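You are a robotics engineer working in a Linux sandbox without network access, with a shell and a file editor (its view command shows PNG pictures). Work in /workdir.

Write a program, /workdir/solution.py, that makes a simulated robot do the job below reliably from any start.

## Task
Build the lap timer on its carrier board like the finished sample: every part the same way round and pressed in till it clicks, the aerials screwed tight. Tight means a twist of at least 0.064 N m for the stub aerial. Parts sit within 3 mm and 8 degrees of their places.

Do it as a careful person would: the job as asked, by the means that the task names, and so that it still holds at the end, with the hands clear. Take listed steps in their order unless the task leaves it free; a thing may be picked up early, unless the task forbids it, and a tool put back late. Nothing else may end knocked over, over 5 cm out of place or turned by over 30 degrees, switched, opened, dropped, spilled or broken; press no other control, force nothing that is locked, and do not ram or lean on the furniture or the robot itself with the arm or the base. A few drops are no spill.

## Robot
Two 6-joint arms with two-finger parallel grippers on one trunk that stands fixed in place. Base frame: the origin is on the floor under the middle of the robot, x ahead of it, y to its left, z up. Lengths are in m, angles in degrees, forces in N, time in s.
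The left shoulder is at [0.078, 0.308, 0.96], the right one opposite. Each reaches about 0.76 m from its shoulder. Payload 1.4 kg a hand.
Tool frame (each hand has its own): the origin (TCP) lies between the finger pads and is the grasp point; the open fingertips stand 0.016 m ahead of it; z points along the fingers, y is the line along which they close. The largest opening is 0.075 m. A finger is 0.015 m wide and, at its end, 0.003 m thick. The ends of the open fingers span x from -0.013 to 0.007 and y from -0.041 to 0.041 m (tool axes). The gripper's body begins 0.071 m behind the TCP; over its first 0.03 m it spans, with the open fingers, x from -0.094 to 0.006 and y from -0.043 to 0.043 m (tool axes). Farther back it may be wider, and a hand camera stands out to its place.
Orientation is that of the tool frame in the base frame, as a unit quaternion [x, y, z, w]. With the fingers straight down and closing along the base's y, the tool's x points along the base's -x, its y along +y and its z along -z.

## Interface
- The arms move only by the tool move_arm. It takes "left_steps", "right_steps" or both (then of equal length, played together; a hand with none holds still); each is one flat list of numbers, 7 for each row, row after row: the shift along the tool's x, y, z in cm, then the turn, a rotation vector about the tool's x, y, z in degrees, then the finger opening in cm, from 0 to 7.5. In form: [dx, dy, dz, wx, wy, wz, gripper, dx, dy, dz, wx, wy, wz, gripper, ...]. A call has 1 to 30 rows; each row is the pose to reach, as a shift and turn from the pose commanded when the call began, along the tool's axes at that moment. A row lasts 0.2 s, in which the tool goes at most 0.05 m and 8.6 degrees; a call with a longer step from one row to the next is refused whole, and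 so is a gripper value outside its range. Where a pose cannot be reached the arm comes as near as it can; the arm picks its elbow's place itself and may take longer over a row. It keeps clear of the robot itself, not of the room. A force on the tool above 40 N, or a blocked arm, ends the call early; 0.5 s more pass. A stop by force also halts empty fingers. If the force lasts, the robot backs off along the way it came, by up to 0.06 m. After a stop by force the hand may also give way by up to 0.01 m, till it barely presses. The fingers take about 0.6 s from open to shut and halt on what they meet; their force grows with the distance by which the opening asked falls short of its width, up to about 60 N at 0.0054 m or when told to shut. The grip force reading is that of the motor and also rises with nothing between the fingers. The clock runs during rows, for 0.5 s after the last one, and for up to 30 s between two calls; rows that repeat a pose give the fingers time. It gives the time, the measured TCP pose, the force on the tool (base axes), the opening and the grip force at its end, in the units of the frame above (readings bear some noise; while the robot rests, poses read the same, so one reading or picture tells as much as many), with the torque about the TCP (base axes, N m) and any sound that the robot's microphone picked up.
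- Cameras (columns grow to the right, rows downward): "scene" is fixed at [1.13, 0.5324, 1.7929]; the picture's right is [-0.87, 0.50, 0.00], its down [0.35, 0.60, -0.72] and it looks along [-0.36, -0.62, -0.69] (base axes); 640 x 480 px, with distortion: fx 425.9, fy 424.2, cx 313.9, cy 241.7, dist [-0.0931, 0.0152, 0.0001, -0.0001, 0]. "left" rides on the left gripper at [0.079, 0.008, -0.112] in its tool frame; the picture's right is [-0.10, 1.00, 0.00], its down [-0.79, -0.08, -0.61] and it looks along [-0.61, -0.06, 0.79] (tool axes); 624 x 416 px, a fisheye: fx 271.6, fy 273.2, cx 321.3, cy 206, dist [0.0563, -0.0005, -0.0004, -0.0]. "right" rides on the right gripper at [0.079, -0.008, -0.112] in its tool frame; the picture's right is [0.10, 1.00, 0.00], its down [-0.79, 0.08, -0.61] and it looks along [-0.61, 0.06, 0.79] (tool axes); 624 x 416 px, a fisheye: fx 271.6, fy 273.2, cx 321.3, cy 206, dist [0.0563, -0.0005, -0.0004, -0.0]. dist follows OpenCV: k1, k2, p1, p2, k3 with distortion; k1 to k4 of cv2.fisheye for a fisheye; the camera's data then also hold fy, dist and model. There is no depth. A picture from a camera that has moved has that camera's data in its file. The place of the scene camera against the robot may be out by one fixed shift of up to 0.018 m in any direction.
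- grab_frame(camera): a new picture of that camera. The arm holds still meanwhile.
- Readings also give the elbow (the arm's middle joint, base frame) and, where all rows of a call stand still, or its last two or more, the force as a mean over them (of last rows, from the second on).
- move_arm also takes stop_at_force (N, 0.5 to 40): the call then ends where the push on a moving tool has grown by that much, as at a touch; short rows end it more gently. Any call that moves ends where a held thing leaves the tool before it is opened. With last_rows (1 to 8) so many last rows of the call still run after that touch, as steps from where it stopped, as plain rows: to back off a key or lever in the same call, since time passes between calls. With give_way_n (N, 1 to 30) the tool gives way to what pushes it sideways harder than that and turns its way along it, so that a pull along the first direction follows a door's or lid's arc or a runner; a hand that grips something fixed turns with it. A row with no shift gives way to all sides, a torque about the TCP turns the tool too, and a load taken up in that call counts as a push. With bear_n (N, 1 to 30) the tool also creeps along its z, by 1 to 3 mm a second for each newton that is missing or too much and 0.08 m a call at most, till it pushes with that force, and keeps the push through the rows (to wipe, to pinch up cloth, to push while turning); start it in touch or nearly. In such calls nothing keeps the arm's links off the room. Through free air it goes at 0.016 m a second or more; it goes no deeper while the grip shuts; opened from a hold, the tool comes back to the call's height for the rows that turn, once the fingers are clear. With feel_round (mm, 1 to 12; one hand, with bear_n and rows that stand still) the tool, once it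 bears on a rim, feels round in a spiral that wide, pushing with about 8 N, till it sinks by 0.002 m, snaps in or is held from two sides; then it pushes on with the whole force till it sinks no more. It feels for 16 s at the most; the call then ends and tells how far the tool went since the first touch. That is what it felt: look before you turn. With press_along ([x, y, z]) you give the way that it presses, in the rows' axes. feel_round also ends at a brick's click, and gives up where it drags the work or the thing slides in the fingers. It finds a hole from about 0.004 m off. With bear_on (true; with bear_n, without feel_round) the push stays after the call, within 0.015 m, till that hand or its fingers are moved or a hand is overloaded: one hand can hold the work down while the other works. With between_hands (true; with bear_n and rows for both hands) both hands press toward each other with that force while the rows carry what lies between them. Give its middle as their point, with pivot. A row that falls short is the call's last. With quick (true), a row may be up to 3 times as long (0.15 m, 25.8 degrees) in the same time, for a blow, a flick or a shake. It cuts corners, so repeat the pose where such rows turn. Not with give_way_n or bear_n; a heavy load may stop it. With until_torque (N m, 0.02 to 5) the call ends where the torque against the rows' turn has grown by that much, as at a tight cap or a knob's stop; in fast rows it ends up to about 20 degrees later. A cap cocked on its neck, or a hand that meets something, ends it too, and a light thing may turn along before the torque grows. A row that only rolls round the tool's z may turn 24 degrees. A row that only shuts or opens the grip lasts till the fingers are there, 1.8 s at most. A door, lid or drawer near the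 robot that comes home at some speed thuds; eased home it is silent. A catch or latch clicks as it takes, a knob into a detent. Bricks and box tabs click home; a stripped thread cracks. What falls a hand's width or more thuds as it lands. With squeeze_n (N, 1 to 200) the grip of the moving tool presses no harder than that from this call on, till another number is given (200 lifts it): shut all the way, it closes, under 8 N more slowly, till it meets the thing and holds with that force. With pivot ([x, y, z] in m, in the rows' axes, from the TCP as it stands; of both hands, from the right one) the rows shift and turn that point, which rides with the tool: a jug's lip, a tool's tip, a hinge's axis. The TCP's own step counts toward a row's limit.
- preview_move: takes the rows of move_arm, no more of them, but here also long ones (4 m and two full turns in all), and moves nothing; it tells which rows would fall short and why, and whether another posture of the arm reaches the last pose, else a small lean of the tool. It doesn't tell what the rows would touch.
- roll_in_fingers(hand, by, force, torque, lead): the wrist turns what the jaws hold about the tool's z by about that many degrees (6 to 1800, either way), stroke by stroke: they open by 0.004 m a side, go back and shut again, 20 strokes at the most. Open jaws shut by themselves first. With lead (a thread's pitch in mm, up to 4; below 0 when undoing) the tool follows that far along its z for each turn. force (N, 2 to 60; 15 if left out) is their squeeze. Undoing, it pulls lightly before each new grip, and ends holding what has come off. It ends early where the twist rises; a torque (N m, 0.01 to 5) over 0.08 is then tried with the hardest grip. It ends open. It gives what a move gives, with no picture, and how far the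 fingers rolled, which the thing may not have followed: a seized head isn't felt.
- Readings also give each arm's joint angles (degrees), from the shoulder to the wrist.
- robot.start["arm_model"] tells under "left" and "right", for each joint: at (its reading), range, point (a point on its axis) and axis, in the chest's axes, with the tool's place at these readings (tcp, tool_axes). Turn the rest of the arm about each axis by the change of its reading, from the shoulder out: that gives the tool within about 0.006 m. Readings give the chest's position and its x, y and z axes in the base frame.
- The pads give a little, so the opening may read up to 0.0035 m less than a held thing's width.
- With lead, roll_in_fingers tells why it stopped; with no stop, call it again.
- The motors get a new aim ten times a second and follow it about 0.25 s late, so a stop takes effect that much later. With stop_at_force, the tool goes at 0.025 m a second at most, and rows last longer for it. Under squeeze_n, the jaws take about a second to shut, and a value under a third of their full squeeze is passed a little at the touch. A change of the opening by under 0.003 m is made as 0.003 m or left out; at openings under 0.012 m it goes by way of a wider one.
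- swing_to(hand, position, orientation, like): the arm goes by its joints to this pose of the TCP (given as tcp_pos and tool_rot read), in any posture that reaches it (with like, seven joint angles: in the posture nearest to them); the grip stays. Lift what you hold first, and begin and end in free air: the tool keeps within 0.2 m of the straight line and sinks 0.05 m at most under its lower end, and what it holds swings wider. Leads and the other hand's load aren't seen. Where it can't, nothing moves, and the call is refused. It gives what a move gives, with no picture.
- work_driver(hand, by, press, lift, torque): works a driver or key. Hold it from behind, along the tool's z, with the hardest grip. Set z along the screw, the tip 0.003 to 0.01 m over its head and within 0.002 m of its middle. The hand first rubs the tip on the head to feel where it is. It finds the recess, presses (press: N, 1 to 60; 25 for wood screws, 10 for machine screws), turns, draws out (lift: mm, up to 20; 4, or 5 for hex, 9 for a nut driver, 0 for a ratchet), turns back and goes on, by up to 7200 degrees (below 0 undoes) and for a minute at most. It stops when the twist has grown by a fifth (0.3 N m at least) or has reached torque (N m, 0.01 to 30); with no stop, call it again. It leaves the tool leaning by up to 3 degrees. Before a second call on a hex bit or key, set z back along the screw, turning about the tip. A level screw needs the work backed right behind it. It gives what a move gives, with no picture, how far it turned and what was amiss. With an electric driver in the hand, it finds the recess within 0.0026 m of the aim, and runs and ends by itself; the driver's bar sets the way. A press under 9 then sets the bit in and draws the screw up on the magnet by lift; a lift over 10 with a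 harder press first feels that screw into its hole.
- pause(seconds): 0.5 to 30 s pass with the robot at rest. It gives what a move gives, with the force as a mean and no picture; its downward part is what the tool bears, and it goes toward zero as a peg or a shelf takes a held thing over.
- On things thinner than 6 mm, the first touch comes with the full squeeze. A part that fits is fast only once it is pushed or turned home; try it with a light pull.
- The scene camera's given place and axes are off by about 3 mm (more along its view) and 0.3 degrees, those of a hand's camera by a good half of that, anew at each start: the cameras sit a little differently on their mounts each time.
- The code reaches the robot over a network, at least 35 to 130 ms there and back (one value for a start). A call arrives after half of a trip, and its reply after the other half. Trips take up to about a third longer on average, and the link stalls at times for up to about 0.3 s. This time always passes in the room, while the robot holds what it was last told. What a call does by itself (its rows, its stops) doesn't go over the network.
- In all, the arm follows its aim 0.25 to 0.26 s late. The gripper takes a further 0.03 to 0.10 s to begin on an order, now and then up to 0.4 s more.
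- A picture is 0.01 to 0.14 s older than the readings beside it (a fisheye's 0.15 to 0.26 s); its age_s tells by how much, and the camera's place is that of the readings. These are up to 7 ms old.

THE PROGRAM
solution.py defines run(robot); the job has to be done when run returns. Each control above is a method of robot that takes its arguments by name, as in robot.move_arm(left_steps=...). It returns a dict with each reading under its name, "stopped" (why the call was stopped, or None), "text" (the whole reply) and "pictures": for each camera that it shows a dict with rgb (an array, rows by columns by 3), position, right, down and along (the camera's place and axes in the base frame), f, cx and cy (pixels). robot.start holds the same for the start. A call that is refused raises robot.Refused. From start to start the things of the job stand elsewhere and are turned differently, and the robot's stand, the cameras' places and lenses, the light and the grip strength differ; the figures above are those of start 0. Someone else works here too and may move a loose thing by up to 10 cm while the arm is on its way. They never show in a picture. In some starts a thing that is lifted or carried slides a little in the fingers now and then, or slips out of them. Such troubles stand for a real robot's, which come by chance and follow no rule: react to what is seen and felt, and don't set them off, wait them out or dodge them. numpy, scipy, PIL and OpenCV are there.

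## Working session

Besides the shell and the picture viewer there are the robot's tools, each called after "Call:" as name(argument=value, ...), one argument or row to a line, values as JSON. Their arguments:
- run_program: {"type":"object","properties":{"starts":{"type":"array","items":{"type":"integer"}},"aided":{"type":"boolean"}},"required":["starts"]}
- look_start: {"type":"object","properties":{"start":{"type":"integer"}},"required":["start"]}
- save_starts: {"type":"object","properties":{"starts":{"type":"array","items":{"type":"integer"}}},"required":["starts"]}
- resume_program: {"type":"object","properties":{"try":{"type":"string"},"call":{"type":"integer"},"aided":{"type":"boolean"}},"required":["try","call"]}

Start 0 reads:
time: 0.0
left_tcp_pos: [0.2891, 0.4179, 0.9753]
left_tool_rot: [0.001, 1.0, 0.006, -0.003]
left_contact_force: [-0.6, -0.4, -0.4]
left_ft_torque: [0.02, 0.0, 0.01]
left_grip_width: 0.0751
left_grip_force: 0.0
left_joint angles: [-22.9, 5.5, 0.0, 99.9, 74.5, 90.7, -23.0]
left_elbow: [0.1019, 0.318, 1.223]
right_tcp_pos: [0.3433, -0.1957, 0.977]
right_tool_rot: [0.0, 1.0, -0.002, 0.0]
right_contact_force: [-0.1, -0.2, 0.6]
right_ft_torque: [-0.01, 0.0, 0.0]
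right_grip_width: 0.0751
right_grip_force: 0.0
right_joint angles: [17.8, 15.7, 0.0, 87.3, 77.1, 90.2, 17.8]
right_elbow: [0.1468, -0.2722, 1.2141]
chest position: [0.0001, -0.0, 0.9601]
chest axes: [[1.0, -0.0002, 0.0], [0.0002, 1.0, 0.0], [0.0, 0.0, 1.0]]
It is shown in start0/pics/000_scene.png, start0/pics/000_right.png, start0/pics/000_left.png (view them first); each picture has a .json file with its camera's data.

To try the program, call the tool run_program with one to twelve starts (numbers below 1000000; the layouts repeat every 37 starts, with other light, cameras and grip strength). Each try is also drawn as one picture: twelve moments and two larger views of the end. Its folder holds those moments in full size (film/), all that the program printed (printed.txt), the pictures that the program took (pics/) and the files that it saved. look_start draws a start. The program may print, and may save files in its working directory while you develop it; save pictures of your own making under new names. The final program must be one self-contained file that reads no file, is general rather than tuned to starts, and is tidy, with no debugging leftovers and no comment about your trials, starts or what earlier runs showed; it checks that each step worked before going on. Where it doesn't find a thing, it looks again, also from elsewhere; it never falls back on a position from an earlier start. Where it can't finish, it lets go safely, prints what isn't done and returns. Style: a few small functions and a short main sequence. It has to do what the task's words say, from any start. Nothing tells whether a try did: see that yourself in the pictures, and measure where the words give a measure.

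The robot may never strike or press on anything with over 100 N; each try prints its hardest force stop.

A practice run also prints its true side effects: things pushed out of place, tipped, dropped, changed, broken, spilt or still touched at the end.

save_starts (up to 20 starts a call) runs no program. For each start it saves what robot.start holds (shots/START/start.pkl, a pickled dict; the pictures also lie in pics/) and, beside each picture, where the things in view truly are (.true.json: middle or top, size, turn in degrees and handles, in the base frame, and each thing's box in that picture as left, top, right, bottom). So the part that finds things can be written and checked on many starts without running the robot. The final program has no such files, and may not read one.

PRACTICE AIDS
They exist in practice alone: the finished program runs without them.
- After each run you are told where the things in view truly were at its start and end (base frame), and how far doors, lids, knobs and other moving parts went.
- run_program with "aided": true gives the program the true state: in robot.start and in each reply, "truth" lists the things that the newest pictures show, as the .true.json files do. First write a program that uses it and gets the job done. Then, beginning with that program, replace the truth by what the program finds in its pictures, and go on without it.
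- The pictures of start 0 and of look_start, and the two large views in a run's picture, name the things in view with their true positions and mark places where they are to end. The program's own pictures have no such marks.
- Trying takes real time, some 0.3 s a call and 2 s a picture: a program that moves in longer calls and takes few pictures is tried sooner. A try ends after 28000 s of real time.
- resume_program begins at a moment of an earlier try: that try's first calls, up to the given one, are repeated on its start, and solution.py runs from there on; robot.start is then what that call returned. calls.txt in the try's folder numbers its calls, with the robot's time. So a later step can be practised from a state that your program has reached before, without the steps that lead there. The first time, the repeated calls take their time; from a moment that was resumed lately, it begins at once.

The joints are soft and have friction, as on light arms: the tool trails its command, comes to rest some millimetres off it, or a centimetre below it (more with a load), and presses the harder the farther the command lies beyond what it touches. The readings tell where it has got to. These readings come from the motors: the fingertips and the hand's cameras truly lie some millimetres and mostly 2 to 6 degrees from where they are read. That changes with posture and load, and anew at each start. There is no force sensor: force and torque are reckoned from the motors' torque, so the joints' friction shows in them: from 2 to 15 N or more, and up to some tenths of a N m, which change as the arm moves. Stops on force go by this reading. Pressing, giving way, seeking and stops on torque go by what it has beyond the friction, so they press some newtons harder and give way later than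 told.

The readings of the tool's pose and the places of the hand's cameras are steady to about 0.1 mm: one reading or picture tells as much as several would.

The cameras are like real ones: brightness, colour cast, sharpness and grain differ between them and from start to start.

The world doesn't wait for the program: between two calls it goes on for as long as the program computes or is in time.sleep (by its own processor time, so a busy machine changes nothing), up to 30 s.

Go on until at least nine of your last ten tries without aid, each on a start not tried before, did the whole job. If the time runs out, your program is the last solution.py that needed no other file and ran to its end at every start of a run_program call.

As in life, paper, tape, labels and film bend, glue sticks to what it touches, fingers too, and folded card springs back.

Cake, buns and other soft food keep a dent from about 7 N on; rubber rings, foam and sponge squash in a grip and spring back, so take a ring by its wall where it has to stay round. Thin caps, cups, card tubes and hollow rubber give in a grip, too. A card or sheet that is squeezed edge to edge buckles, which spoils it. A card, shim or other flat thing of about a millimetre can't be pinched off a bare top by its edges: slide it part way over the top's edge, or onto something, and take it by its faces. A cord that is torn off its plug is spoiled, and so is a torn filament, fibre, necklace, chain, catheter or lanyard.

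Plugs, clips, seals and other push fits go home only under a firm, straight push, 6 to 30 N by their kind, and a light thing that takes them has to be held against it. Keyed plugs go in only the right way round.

```bash
cd /workdir; ls -laR . | head -50; cat start0/pics/*.json; nproc; free -g; python3 -c "import cv2, scipy, numpy; print(cv2.__version__, scipy.__version__, numpy.__version__)"; pip list 2>/dev/null
```

```text
.:
total 16
drwxr-xr-x  4 agent agent 4096 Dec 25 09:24 .
drwxr-xr-x 22 root  root  4096 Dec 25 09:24 ..
drwxr-xr-x  2 agent agent 4096 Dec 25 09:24 pics
drwxr-xr-x  3 agent agent 4096 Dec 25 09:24 start0

./pics:
total 8
drwxr-xr-x 2 agent agent 4096 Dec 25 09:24 .
drwxr-xr-x 4 agent agent 4096 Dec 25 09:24 ..

./start0:
total 12
drwxr-xr-x 3 agent agent 4096 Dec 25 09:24 .
drwxr-xr-x 4 agent agent 4096 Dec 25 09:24 ..
drwxr-xr-x 2 agent agent 4096 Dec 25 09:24 pics

./start0/pics:
total 1212
drwxr-xr-x 2 agent agent   4096 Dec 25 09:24 .
drwxr-xr-x 3 agent agent   4096 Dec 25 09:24 ..
-rw-r--r-- 1 agent agent    274 Jan  1  1970 000_left.json
-rw-r--r-- 1 agent agent 342874 Jan  1  1970 000_left.png
-rw-r--r-- 1 agent agent    274 Jan  1  1970 000_right.json
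-rw-r--r-- 1 agent agent 360829 Jan  1  1970 000_right.png
-rw-r--r-- 1 agent agent    275 Jan  1  1970 000_scene.json
-rw-r--r-- 1 agent agent 511214 Jan  1  1970 000_scene.png
{"position": [0.2107, 0.4246, 1.0878], "right": [0.1006, 0.9949, 0.0118], "down": [0.7901, -0.0871, 0.6069], "along": [0.6047, -0.0518, -0.7948], "f": 271.6, "cx": 321.3, "cy": 206.0, "fy": 273.2, "dist": [0.0563, -0.0005, -0.0004, -0.0], "model": "fisheye", "age_s": 0.235}{"position": [0.2643, -0.2031, 1.0896], "right": [-0.0951, 0.9955, -0.0031], "down": [0.7872, 0.0772, 0.6118], "along": [0.6093, 0.0557, -0.791], "f": 271.6, "cx": 321.3, "cy": 206.0, "fy": 273.2, "dist": [0.0563, -0.0005, -0.0004, -0.0], "model": "fisheye", "age_s": 0.239}{"position": [1.13, 0.5324, 1.7929], "right": [-0.8651, 0.5016, 0.0], "down": [0.3474, 0.5991, -0.7214], "along": [-0.3619, -0.6241, -0.6925], "f": 425.9, "cx": 313.9, "cy": 241.7, "fy": 424.2, "dist": [-0.0931, 0.0152, 0.0001, -0.0001, 0], "model": "radial", "age_s": 0.092}2
               total        used        free      shared  buff/cache   available
Mem:               3           0           3           0           0           3
Swap:              0           0           0
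4.12.0 1.16.1 2.3.5
```

View /workdir/start0/pics/000_scene.png

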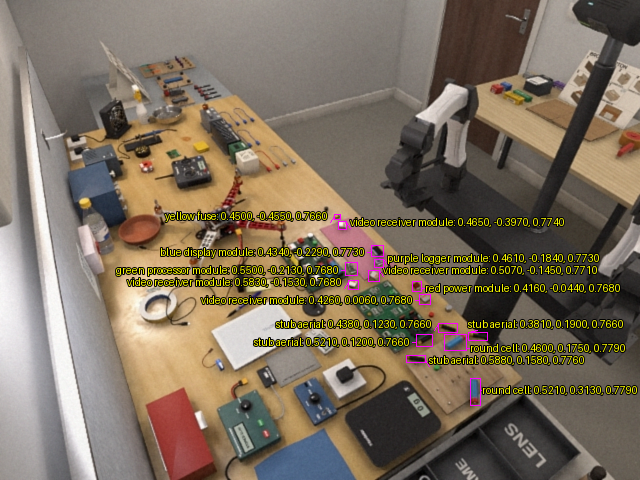

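View /workdir/start0/pics/000_right.png

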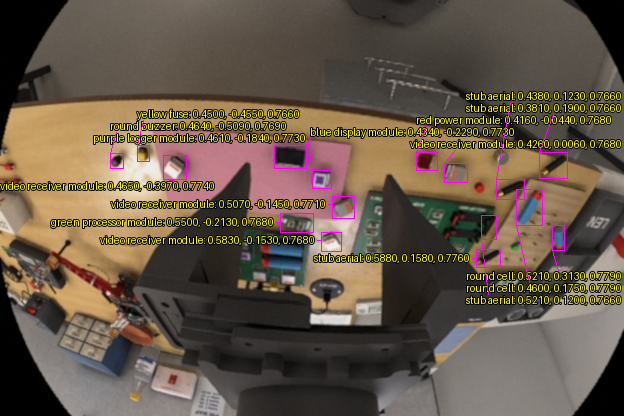

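View /workdir/start0/pics/000_left.png

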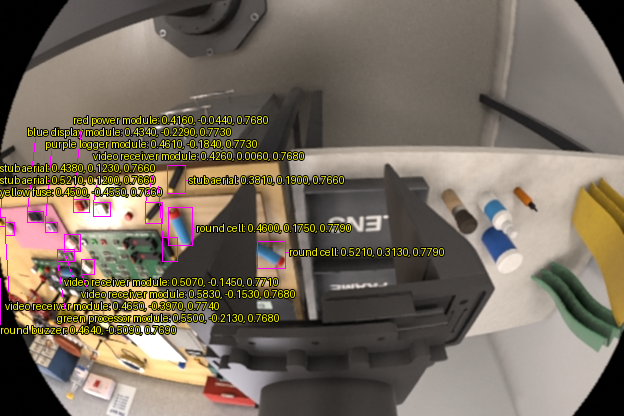

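Call:
save_starts(
  starts=[0,1,2,3,4,5,6,7,8,9,10,11,12,13,14,15,16,17,18,19],
)

```text
shots/0: start.pkl, pics/000_scene.true.json, pics/000_right.true.json, pics/000_left.true.json
shots/1: start.pkl, pics/000_scene.true.json, pics/000_right.true.json, pics/000_left.true.json
shots/2: start.pkl, pics/000_scene.true.json, pics/000_right.true.json, pics/000_left.true.json
shots/3: start.pkl, pics/000_scene.true.json, pics/000_right.true.json, pics/000_left.true.json
shots/4: start.pkl, pics/000_scene.true.json, pics/000_right.true.json, pics/000_left.true.json
shots/5: start.pkl, pics/000_scene.true.json, pics/000_right.true.json, pics/000_left.true.json
shots/6: start.pkl, pics/000_scene.true.json, pics/000_right.true.json, pics/000_left.true.json
shots/7: start.pkl, pics/000_scene.true.json, pics/000_right.true.json, pics/000_left.true.json
shots/8: start.pkl, pics/000_scene.true.json, pics/000_right.true.json, pics/000_left.true.json
shots/9: start.pkl, pics/000_scene.true.json, pics/000_right.true.json, pics/000_left.true.json
shots/10: start.pkl, pics/000_scene.true.json, pics/000_right.true.json, pics/000_left.true.json
shots/11: start.pkl, pics/000_scene.true.json, pics/000_right.true.json, pics/000_left.true.json
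shots/12: start.pkl, pics/000_scene.true.json, pics/000_right.true.json, pics/000_left.true.json
shots/13: start.pkl, pics/000_scene.true.json, pics/000_right.true.json, pics/000_left.true.json
shots/14: start.pkl, pics/000_scene.true.json, pics/000_right.true.json, pics/000_left.true.json
shots/15: start.pkl, pics/000_scene.true.json, pics/000_right.true.json, pics/000_left.true.json
shots/16: start.pkl, pics/000_scene.true.json, pics/000_right.true.json, pics/000_left.true.json
shots/17: start.pkl, pics/000_scene.true.json, pics/000_right.true.json, pics/000_left.true.json
shots/18: start.pkl, pics/000_scene.true.json, pics/000_right.true.json, pics/000_left.true.json
shots/19: start.pkl, pics/000_scene.true.json, pics/000_right.true.json, pics/000_left.true.json
```

```bash
cd /workdir; ls shots/0 shots/0/pics; cat shots/0/pics/000_scene.true.json; echo; python3 -c "
import pickle
d=pickle.load(open('shots/0/start.pkl','rb'))
for k,v in d.items():
    if k=='pictures':
        for c,p in v.items(): print(c,{kk:(vv if kk!='rgb' else vv.shape) for kk,vv in p.items()})
    else: print(k,':',v)
"
```

```text
shots/0:
pics
start.pkl

shots/0/pics:
000_left.json
000_left.png
000_left.true.json
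000_right.json
000_right.png
000_right.true.json
000_scene.json
000_scene.png
000_scene.true.json
{"time_s": 0.0, "things": [{"name": "video receiver module", "centre": [0.507, -0.145, 0.771], "size": [0.024, 0.028, 0.015], "yaw": 28.0, "tilt": 17, "foot_top_z": [0.759, 0.782], "box": [368, 270, 379, 281]}, {"name": "video receiver module", "centre": [0.426, 0.006, 0.768], "size": [0.024, 0.028, 0.015], "yaw": -177.0, "tilt": 0, "foot_top_z": [0.76, 0.775], "box": [419, 294, 430, 304]}, {"name": "video receiver module", "centre": [0.583, -0.153, 0.768], "size": [0.024, 0.028, 0.015], "yaw": 126.0, "tilt": 0, "foot_top_z": [0.76, 0.775], "box": [348, 280, 358, 289]}, {"name": "video receiver module", "centre": [0.465, -0.397, 0.774], "size": [0.024, 0.028, 0.015], "yaw": 52.0, "tilt": 0, "foot_top_z": [0.766, 0.781], "box": [338, 221, 346, 229]}, {"name": "green processor module", "centre": [0.55, -0.213, 0.768], "size": [0.022, 0.048, 0.015], "yaw": -11.0, "tilt": 0, "foot_top_z": [0.76, 0.775], "box": [345, 262, 357, 275]}, {"name": "purple logger module", "centre": [0.461, -0.184, 0.773], "size": [0.022, 0.024, 0.013], "yaw": -2.0, "tilt": 0, "foot_top_z": [0.766, 0.779], "box": [374, 259, 383, 267]}, {"name": "blue display module", "centre": [0.434, -0.229, 0.773], "size": [0.04, 0.026, 0.014], "yaw": -92.0, "tilt": 0, "foot_top_z": [0.766, 0.78], "box": [371, 245, 383, 256]}, {"name": "red power module", "centre": [0.416, -0.044, 0.768], "size": [0.02, 0.024, 0.016], "yaw": -1.0, "tilt": 0, "foot_top_z": [0.76, 0.776], "box": [412, 281, 421, 291]}, {"name": "round buzzer", "centre": [0.464, -0.509, 0.769], "size": [0.016, 0.016, 0.017], "yaw": 47.0, "tilt": 0, "foot_top_z": [0.76, 0.777]}, {"name": "yellow fuse", "centre": [0.45, -0.455, 0.766], "size": [0.014, 0.012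, 0.02], "yaw": 82.0, "tilt": 90, "foot_top_z": [0.76, 0.772], "box": [334, 214, 340, 219]}, {"name": "round cell", "centre": [0.521, 0.313, 0.779], "size": [0.065, 0.018, 0.018], "yaw": 47.0, "tilt": 0, "foot_top_z": [0.77, 0.788], "box": [470, 378, 480, 405]}, {"name": "round cell", "centre": [0.46, 0.175, 0.779], "size": [0.065, 0.018, 0.018], "yaw": -179.0, "tilt": 0, "foot_top_z": [0.77, 0.788], "box": [444, 334, 466, 350]}, {"name": "stub aerial", "centre": [0.588, 0.158, 0.776], "size": [0.013, 0.013, 0.05], "yaw": 50.0, "tilt": 90, "foot_top_z": [0.768, 0.784], "box": [406, 355, 425, 362]}, {"name": "stub aerial", "centre": [0.381, 0.19, 0.766], "size": [0.013, 0.013, 0.05], "yaw": -131.0, "tilt": 90, "foot_top_z": [0.758, 0.774], "box": [468, 332, 487, 340]}, {"name": "stub aerial", "centre": [0.521, 0.12, 0.766], "size": [0.013, 0.013, 0.05], "yaw": -91.0, "tilt": 90, "foot_top_z": [0.757, 0.775], "box": [416, 334, 432, 346]}, {"name": "stub aerial", "centre": [0.438, 0.123, 0.766], "size": [0.013, 0.013, 0.05], "yaw": -144.0, "tilt": 90, "foot_top_z": [0.757, 0.775], "box": [438, 323, 457, 332]}]}
stopped : None
text : time: 0.0
left_tcp_pos: [0.2891, 0.4179, 0.9753]
left_tool_rot: [0.001, 1.0, 0.006, -0.003]
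left_contact_force: [-0.6, -0.4, -0.4]
left_ft_torque: [0.02, 0.0, 0.01]
left_grip_width: 0.0751
left_grip_force: 0.0
left_joint angles: [-22.9, 5.5, 0.0, 99.9, 74.5, 90.7, -23.0]
left_elbow: [0.1019, 0.318, 1.223]
right_tcp_pos: [0.3433, -0.1957, 0.977]
right_tool_rot: [0.0, 1.0, -0.002, 0.0]
right_contact_force: [-0.1, -0.2, 0.6]
right_ft_torque: [-0.01, 0.0, 0.0]
right_grip_width: 0.0751
right_grip_force: 0.0
right_joint angles: [17.8, 15.7, 0.0, 87.3, 77.1, 90.2, 17.8]
right_elbow: [0.1468, -0.2722, 1.2141]
chest position: [0.0001, -0.0, 0.9601]
chest axes: [[1.0, -0.0002, 0.0], [0.0002, 1.0, 0.0], [0.0, 0.0, 1.0]]
time : 0.0
left_tcp_pos : [0.2891, 0.4179, 0.9753]
left_tool_rot : [0.001, 1.0, 0.006, -0.003]
left_contact_force : [-0.6, -0.4, -0.4]
left_ft_torque : [0.02, 0.0, 0.01]
left_grip_width : 0.0751
left_grip_force : 0.0
left_joint angles : [-22.9, 5.5, 0.0, 99.9, 74.5, 90.7, -23.0]
left_elbow : [0.1019, 0.318, 1.223]
right_tcp_pos : [0.3433, -0.1957, 0.977]
right_tool_rot : [0.0, 1.0, -0.002, 0.0]
right_contact_force : [-0.1, -0.2, 0.6]
right_ft_torque : [-0.01, 0.0, 0.0]
right_grip_width : 0.0751
right_grip_force : 0.0
right_joint angles : [17.8, 15.7, 0.0, 87.3, 77.1, 90.2, 17.8]
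right_elbow : [0.1468, -0.2722, 1.2141]
chest position : [0.0001, -0.0, 0.9601]
chest axes : [[1.0, -0.0002, 0.0], [0.0002, 1.0, 0.0], [0.0, 0.0, 1.0]]
scene {'position': array([1.13  , 0.5324, 1.7929]), 'right': array([-0.8651,  0.5016,  0.    ]), 'down': array([ 0.3474,  0.5991, -0.7214]), 'along': array([-0.3619, -0.6241, -0.6925]), 'f': 425.9, 'cx': 313.9, 'cy': 241.7, 'fy': 424.2, 'dist': array([-0.0931,  0.0152,  0.0001, -0.0001,  0.    ]), 'model': 'radial', 'age_s': 0.092, 'rgb': (480, 640, 3)}
right {'position': array([ 0.2643, -0.2031,  1.0896]), 'right': array([-0.0951,  0.9955, -0.0031]), 'down': array([0.7872, 0.0772, 0.6118]), 'along': array([ 0.6093,  0.0557, -0.791 ]), 'f': 271.6, 'cx': 321.3, 'cy': 206.0, 'fy': 273.2, 'dist': array([ 0.0563, -0.0005, -0.0004, -0.    ]), 'model': 'fisheye', 'age_s': 0.239, 'rgb': (416, 624, 3)}
left {'position': array([0.2107, 0.4246, 1.0878]), 'right': array([0.1006, 0.9949, 0.0118]), 'down': array([ 0.7901, -0.0871,  0.6069]), 'along': array([ 0.6047, -0.0518, -0.7948]), 'f': 271.6, 'cx': 321.3, 'cy': 206.0, 'fy': 273.2, 'dist': array([ 0.0563, -0.0005, -0.0004, -0.    ]), 'model': 'fisheye', 'age_s': 0.235, 'rgb': (416, 624, 3)}
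arm_model : {'left': {'at': [-22.93, 5.5, 0.0, 99.95, 74.55, 90.73, -22.99], 'range': [[-148.0, 173.0], [-88.0, 118.0], [0.0, 0.0], [2.0, 175.0], [-88.0, 88.0], [2.0, 178.0], [-118.0, 118.0]], 'point': [[0.06, 0.3, -0.0409], [0.0784, 0.3078, 0.0], [0.0784, 0.3078, 0.0], [0.1017, 0.3176, 0.2628], [0.3339, 0.4159, 0.2554], [0.3703, 0.4313, 0.1814], [0.3338, 0.4163, 0.1461]], 'axis': [[0.0, 0.0, -1.0], [-0.3897, 0.921, 0.0], [0.0, 0.0, 0.0], [-0.3897, 0.921, 0.0], [-0.3897, 0.921, 0.0], [0.921, 0.3897, 0.0001], [0.0048, -0.0117, 0.9999]], 'slides': [False, False, False, False, False, False, False], 'tcp': [0.2891, 0.4179, 0.0153], 'tool_axes': [[-1.0, 0.0009, 0.0048], [0.001, 0.9999, 0.0117], [-0.0048, 0.0117, -0.9999]]}, 'right': {'at': [17.79, 15.73, 0.0, 87.26, 77.06, 90.21, 17.81], 'range': [[-148.0, 173.0], [-88.0, 118.0], [0.0, 0.0], [2.0, 175.0], [-88.0, 88.0], [2.0, 178.0], [-118.0, 118.0]], 'point': [[0.06, -0.3, -0.0409], [0.079, -0.2939, 0.0], [0.079, -0.2939, 0.0], [0.1472, -0.272, 0.2541], [0.3874, -0.1949, 0.2575], [0.4249, -0.1829, 0.1835], [0.3873, -0.1951, 0.1482]], 'axis': [[0.0, 0.0, 1.0], [-0.3055, 0.9522, 0.0], [0.0, 0.0, 0.0], [-0.3055, 0.9522, 0.0], [-0.3055, 0.9522, 0.0], [-0.9522, -0.3055, 0.0008], [0.0004, -0.0037, -1.0]], 'slides': [False, False, False, False, False, False, False], 'tcp': [0.3434, -0.1956, 0.0172], 'tool_axes': [[-1.0, 0.0004, -0.0004], [0.0004, 1.0, -0.0037], [0.0004, -0.0037, -1.0]]}}
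```

Call:
save_starts(
  starts=[20,21,22,23,24,25,26,27,28,29,30,31,32,33,34,35,36],
)

```text
shots/20: start.pkl, pics/000_scene.true.json, pics/000_right.true.json, pics/000_left.true.json
shots/21: start.pkl, pics/000_scene.true.json, pics/000_right.true.json, pics/000_left.true.json
shots/22: start.pkl, pics/000_scene.true.json, pics/000_right.true.json, pics/000_left.true.json
shots/23: start.pkl, pics/000_scene.true.json, pics/000_right.true.json, pics/000_left.true.json
shots/24: start.pkl, pics/000_scene.true.json, pics/000_right.true.json, pics/000_left.true.json
shots/25: start.pkl, pics/000_scene.true.json, pics/000_right.true.json, pics/000_left.true.json
shots/26: start.pkl, pics/000_scene.true.json, pics/000_right.true.json, pics/000_left.true.json
shots/27: start.pkl, pics/000_scene.true.json, pics/000_right.true.json, pics/000_left.true.json
shots/28: start.pkl, pics/000_scene.true.json, pics/000_right.true.json, pics/000_left.true.json
shots/29: start.pkl, pics/000_scene.true.json, pics/000_right.true.json, pics/000_left.true.json
shots/30: start.pkl, pics/000_scene.true.json, pics/000_right.true.json, pics/000_left.true.json
shots/31: start.pkl, pics/000_scene.true.json, pics/000_right.true.json, pics/000_left.true.json
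shots/32: start.pkl, pics/000_scene.true.json, pics/000_right.true.json, pics/000_left.true.json
shots/33: start.pkl, pics/000_scene.true.json, pics/000_right.true.json, pics/000_left.true.json
shots/34: start.pkl, pics/000_scene.true.json, pics/000_right.true.json, pics/000_left.true.json
shots/35: start.pkl, pics/000_scene.true.json, pics/000_right.true.json, pics/000_left.true.json
shots/36: start.pkl, pics/000_scene.true.json, pics/000_right.true.json, pics/000_left.true.json
```

```bash
cd /workdir; mkdir -p v; python3 -c "
import pickle, cv2, numpy as np
ims=[]
for s in range(0,12):
    d=pickle.load(open(f'shots/{s}/start.pkl','rb'))
    im=d['pictures']['scene']['rgb'][:,:,::-1]
    ims.append(im)
g=np.vstack([np.hstack(ims[i*3:i*3+3]) for i in range(4)])
cv2.imwrite('v/a.png',g)
d=pickle.load(open(f'shots/0/start.pkl','rb'))
cv2.imwrite('v/b.png',cv2.resize(d['pictures']['right']['rgb'][:,:,::-1],None,fx=3,fy=3,interpolation=cv2.INTER_CUBIC))
cv2.imwrite('v/c.png',cv2.resize(d['pictures']['scene']['rgb'][190:430,240:520,::-1],None,fx=5,fy=5,interpolation=cv2.INTER_CUBIC))
"
python3 - <<'E'
import json,collections
for s in range(37):
    T={}
    for c in ['scene','left','right']:
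        for t in json.load(open(f'/workdir/shots/{s}/pics/000_{c}.true.json'))['things']:
            T[(t['name'],tuple(t['centre']))]=t
    import pickle
    d=pickle.load(open(f'/workdir/shots/{s}/start.pkl','rb'))
    print(s,len(T),dict(collections.Counter(k[0].split()[-2] if k[0].endswith('module') else k[0].split()[-1] for k in T)), d['chest position'], d['pictures']['scene']['position'])
E
```

```text
0 16 {'receiver': 4, 'processor': 1, 'logger': 1, 'display': 1, 'power': 1, 'buzzer': 1, 'fuse': 1, 'cell': 2, 'aerial': 4} [0.0001, -0.0, 0.9601] [1.13   0.5324 1.7929]
1 16 {'receiver': 4, 'processor': 1, 'logger': 1, 'display': 1, 'power': 1, 'buzzer': 1, 'fuse': 1, 'cell': 2, 'aerial': 4} [0.0002, 0.0001, 0.9599] [1.1509 0.2178 2.0866]
2 16 {'receiver': 4, 'processor': 1, 'logger': 1, 'display': 1, 'power': 1, 'buzzer': 1, 'fuse': 1, 'cell': 2, 'aerial': 4} [-0.0001, 0.0, 0.9599] [1.0867 0.3256 1.9695]
3 16 {'receiver': 4, 'processor': 1, 'logger': 1, 'display': 1, 'power': 1, 'buzzer': 1, 'fuse': 1, 'cell': 2, 'aerial': 4} [0.0001, 0.0001, 0.9601] [0.8609 0.8705 2.0056]
4 16 {'receiver': 4, 'processor': 1, 'logger': 1, 'display': 1, 'power': 1, 'buzzer': 1, 'fuse': 1, 'cell': 2, 'aerial': 4} [0.0, -0.0001, 0.9598] [0.7328 0.7261 2.1738]
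5 16 {'receiver': 4, 'processor': 1, 'logger': 1, 'display': 1, 'power': 1, 'buzzer': 1, 'fuse': 1, 'cell': 2, 'aerial': 4} [0.0001, 0.0001, 0.96] [0.6441 0.3401 2.19  ]
6 16 {'receiver': 4, 'processor': 1, 'logger': 1, 'display': 1, 'power': 1, 'buzzer': 1, 'fuse': 1, 'cell': 2, 'aerial': 4} [-0.0, -0.0, 0.9601] [1.0434 0.7523 1.3996]
7 16 {'receiver': 4, 'processor': 1, 'logger': 1, 'display': 1, 'power': 1, 'buzzer': 1, 'fuse': 1, 'cell': 2, 'aerial': 4} [-0.0001, 0.0, 0.9601] [0.7952 0.8428 1.4072]
8 16 {'receiver': 4, 'processor': 1, 'logger': 1, 'display': 1, 'power': 1, 'buzzer': 1, 'fuse': 1, 'cell': 2, 'aerial': 4} [-0.0001, 0.0, 0.9598] [0.5707 0.7309 1.381 ]
9 16 {'receiver': 4, 'processor': 1, 'logger': 1, 'display': 1, 'power': 1, 'buzzer': 1, 'fuse': 1, 'cell': 2, 'aerial': 4} [-0.0001, 0.0002, 0.9598] [1.0407 0.9431 1.8106]
10 16 {'receiver': 4, 'processor': 1, 'logger': 1, 'display': 1, 'power': 1, 'buzzer': 1, 'fuse': 1, 'cell': 2, 'aerial': 4} [-0.0001, -0.0, 0.9599] [0.833  0.7235 1.6622]
11 16 {'receiver': 4, 'processor': 1, 'logger': 1, 'display': 1, 'power': 1, 'buzzer': 1, 'fuse': 1, 'cell': 2, 'aerial': 4} [0.0001, 0.0, 0.96] [-0.0421  0.1565  2.1627]
12 16 {'receiver': 4, 'processor': 1, 'logger': 1, 'display': 1, 'power': 1, 'buzzer': 1, 'fuse': 1, 'cell': 2, 'aerial': 4} [0.0001, -0.0002, 0.96] [0.4492 0.4882 1.999 ]
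13 16 {'receiver': 4, 'processor': 1, 'logger': 1, 'display': 1, 'power': 1, 'buzzer': 1, 'fuse': 1, 'cell': 2, 'aerial': 4} [0.0001, 0.0, 0.9599] [0.5748 0.785  1.9315]
14 16 {'receiver': 4, 'processor': 1, 'logger': 1, 'display': 1, 'power': 1, 'buzzer': 1, 'fuse': 1, 'cell': 2, 'aerial': 4} [-0.0001, -0.0002, 0.9598] [0.8176 0.8336 1.5065]
15 16 {'receiver': 4, 'processor': 1, 'logger': 1, 'display': 1, 'power': 1, 'buzzer': 1, 'fuse': 1, 'cell': 2, 'aerial': 4} [0.0001, -0.0001, 0.9602] [1.1034 0.5461 1.921 ]
16 16 {'receiver': 4, 'processor': 1, 'logger': 1, 'display': 1, 'power': 1, 'buzzer': 1, 'fuse': 1, 'cell': 2, 'aerial': 4} [0.0001, 0.0, 0.96] [0.7482 0.8045 1.3915]
17 16 {'receiver': 4, 'processor': 1, 'logger': 1, 'display': 1, 'power': 1, 'buzzer': 1, 'fuse': 1, 'cell': 2, 'aerial': 4} [0.0, 0.0001, 0.9599] [0.76   1.0097 1.8304]
18 16 {'receiver': 4, 'processor': 1, 'logger': 1, 'display': 1, 'power': 1, 'buzzer': 1, 'fuse': 1, 'cell': 2, 'aerial': 4} [0.0001, -0.0, 0.9601] [0.6872 0.704  1.7407]
19 16 {'receiver': 4, 'processor': 1, 'logger': 1, 'display': 1, 'power': 1, 'buzzer': 1, 'fuse': 1, 'cell': 2, 'aerial': 4} [0.0, -0.0, 0.9602] [0.8676 0.699  1.7288]
20 16 {'receiver': 4, 'processor': 1, 'logger': 1, 'display': 1, 'power': 1, 'buzzer': 1, 'fuse': 1, 'cell': 2, 'aerial': 4} [0.0001, 0.0001, 0.9599] [0.984  0.5302 1.9316]
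21 16 {'receiver': 4, 'processor': 1, 'logger': 1, 'display': 1, 'power': 1, 'buzzer': 1, 'fuse': 1, 'cell': 2, 'aerial': 4} [0.0001, 0.0, 0.96] [0.7416 0.817  1.9854]
22 16 {'receiver': 4, 'processor': 1, 'logger': 1, 'display': 1, 'power': 1, 'buzzer': 1, 'fuse': 1, 'cell': 2, 'aerial': 4} [-0.0001, 0.0, 0.9601] [0.9781 0.8176 1.3834]
23 16 {'receiver': 4, 'processor': 1, 'logger': 1, 'display': 1, 'power': 1, 'buzzer': 1, 'fuse': 1, 'cell': 2, 'aerial': 4} [-0.0, 0.0001, 0.9601] [0.5533 0.8667 1.3665]
24 16 {'receiver': 4, 'processor': 1, 'logger': 1, 'display': 1, 'power': 1, 'buzzer': 1, 'fuse': 1, 'cell': 2, 'aerial': 4} [0.0, 0.0002, 0.9601] [0.6604 0.8295 1.3429]
25 16 {'receiver': 4, 'processor': 1, 'logger': 1, 'display': 1, 'power': 1, 'buzzer': 1, 'fuse': 1, 'cell': 2, 'aerial': 4} [0.0, -0.0002, 0.9599] [1.2659 0.3233 2.0556]
26 16 {'receiver': 4, 'processor': 1, 'logger': 1, 'display': 1, 'power': 1, 'buzzer': 1, 'fuse': 1, 'cell': 2, 'aerial': 4} [0.0, -0.0001, 0.96] [1.0458 1.0133 1.8154]
27 16 {'receiver': 4, 'processor': 1, 'logger': 1, 'display': 1, 'power': 1, 'buzzer': 1, 'fuse': 1, 'cell': 2, 'aerial': 4} [0.0002, 0.0, 0.9601] [0.8265 0.6783 1.7697]
28 16 {'receiver': 4, 'processor': 1, 'logger': 1, 'display': 1, 'power': 1, 'buzzer': 1, 'fuse': 1, 'cell': 2, 'aerial': 4} [0.0001, -0.0, 0.96] [1.037  0.8282 2.0719]
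29 16 {'receiver': 4, 'processor': 1, 'logger': 1, 'display': 1, 'power': 1, 'buzzer': 1, 'fuse': 1, 'cell': 2, 'aerial': 4} [0.0001, -0.0, 0.9601] [0.8587 0.9339 1.811 ]
30 16 {'receiver': 4, 'processor': 1, 'logger': 1, 'display': 1, 'power': 1, 'buzzer': 1, 'fuse': 1, 'cell': 2, 'aerial': 4} [-0.0002, -0.0003, 0.9601] [0.9894 0.6082 1.728 ]
31 16 {'receiver': 4, 'processor': 1, 'logger': 1, 'display': 1, 'power': 1, 'buzzer': 1, 'fuse': 1, 'cell': 2, 'aerial': 4} [0.0001, 0.0001, 0.96] [1.0174 0.3923 2.0817]
32 16 {'receiver': 4, 'processor': 1, 'logger': 1, 'display': 1, 'power': 1, 'buzzer': 1, 'fuse': 1, 'cell': 2, 'aerial': 4} [-0.0001, 0.0001, 0.9602] [0.8915 1.0006 1.9241]
33 16 {'receiver': 4, 'processor': 1, 'logger': 1, 'display': 1, 'power': 1, 'buzzer': 1, 'fuse': 1, 'cell': 2, 'aerial': 4} [-0.0001, -0.0001, 0.9599] [1.0939 0.9324 1.8449]
34 16 {'receiver': 4, 'processor': 1, 'logger': 1, 'display': 1, 'power': 1, 'buzzer': 1, 'fuse': 1, 'cell': 2, 'aerial': 4} [0.0001, -0.0, 0.96] [0.9567 0.4227 2.0462]
35 16 {'receiver': 4, 'processor': 1, 'logger': 1, 'display': 1, 'power': 1, 'buzzer': 1, 'fuse': 1, 'cell': 2, 'aerial': 4} [0.0001, -0.0, 0.96] [1.0903 1.0614 1.8115]
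36 16 {'receiver': 4, 'processor': 1, 'logger': 1, 'display': 1, 'power': 1, 'buzzer': 1, 'fuse': 1, 'cell': 2, 'aerial': 4} [0.0, 0.0001, 0.9599] [0.9766 0.8917 1.9423]
```

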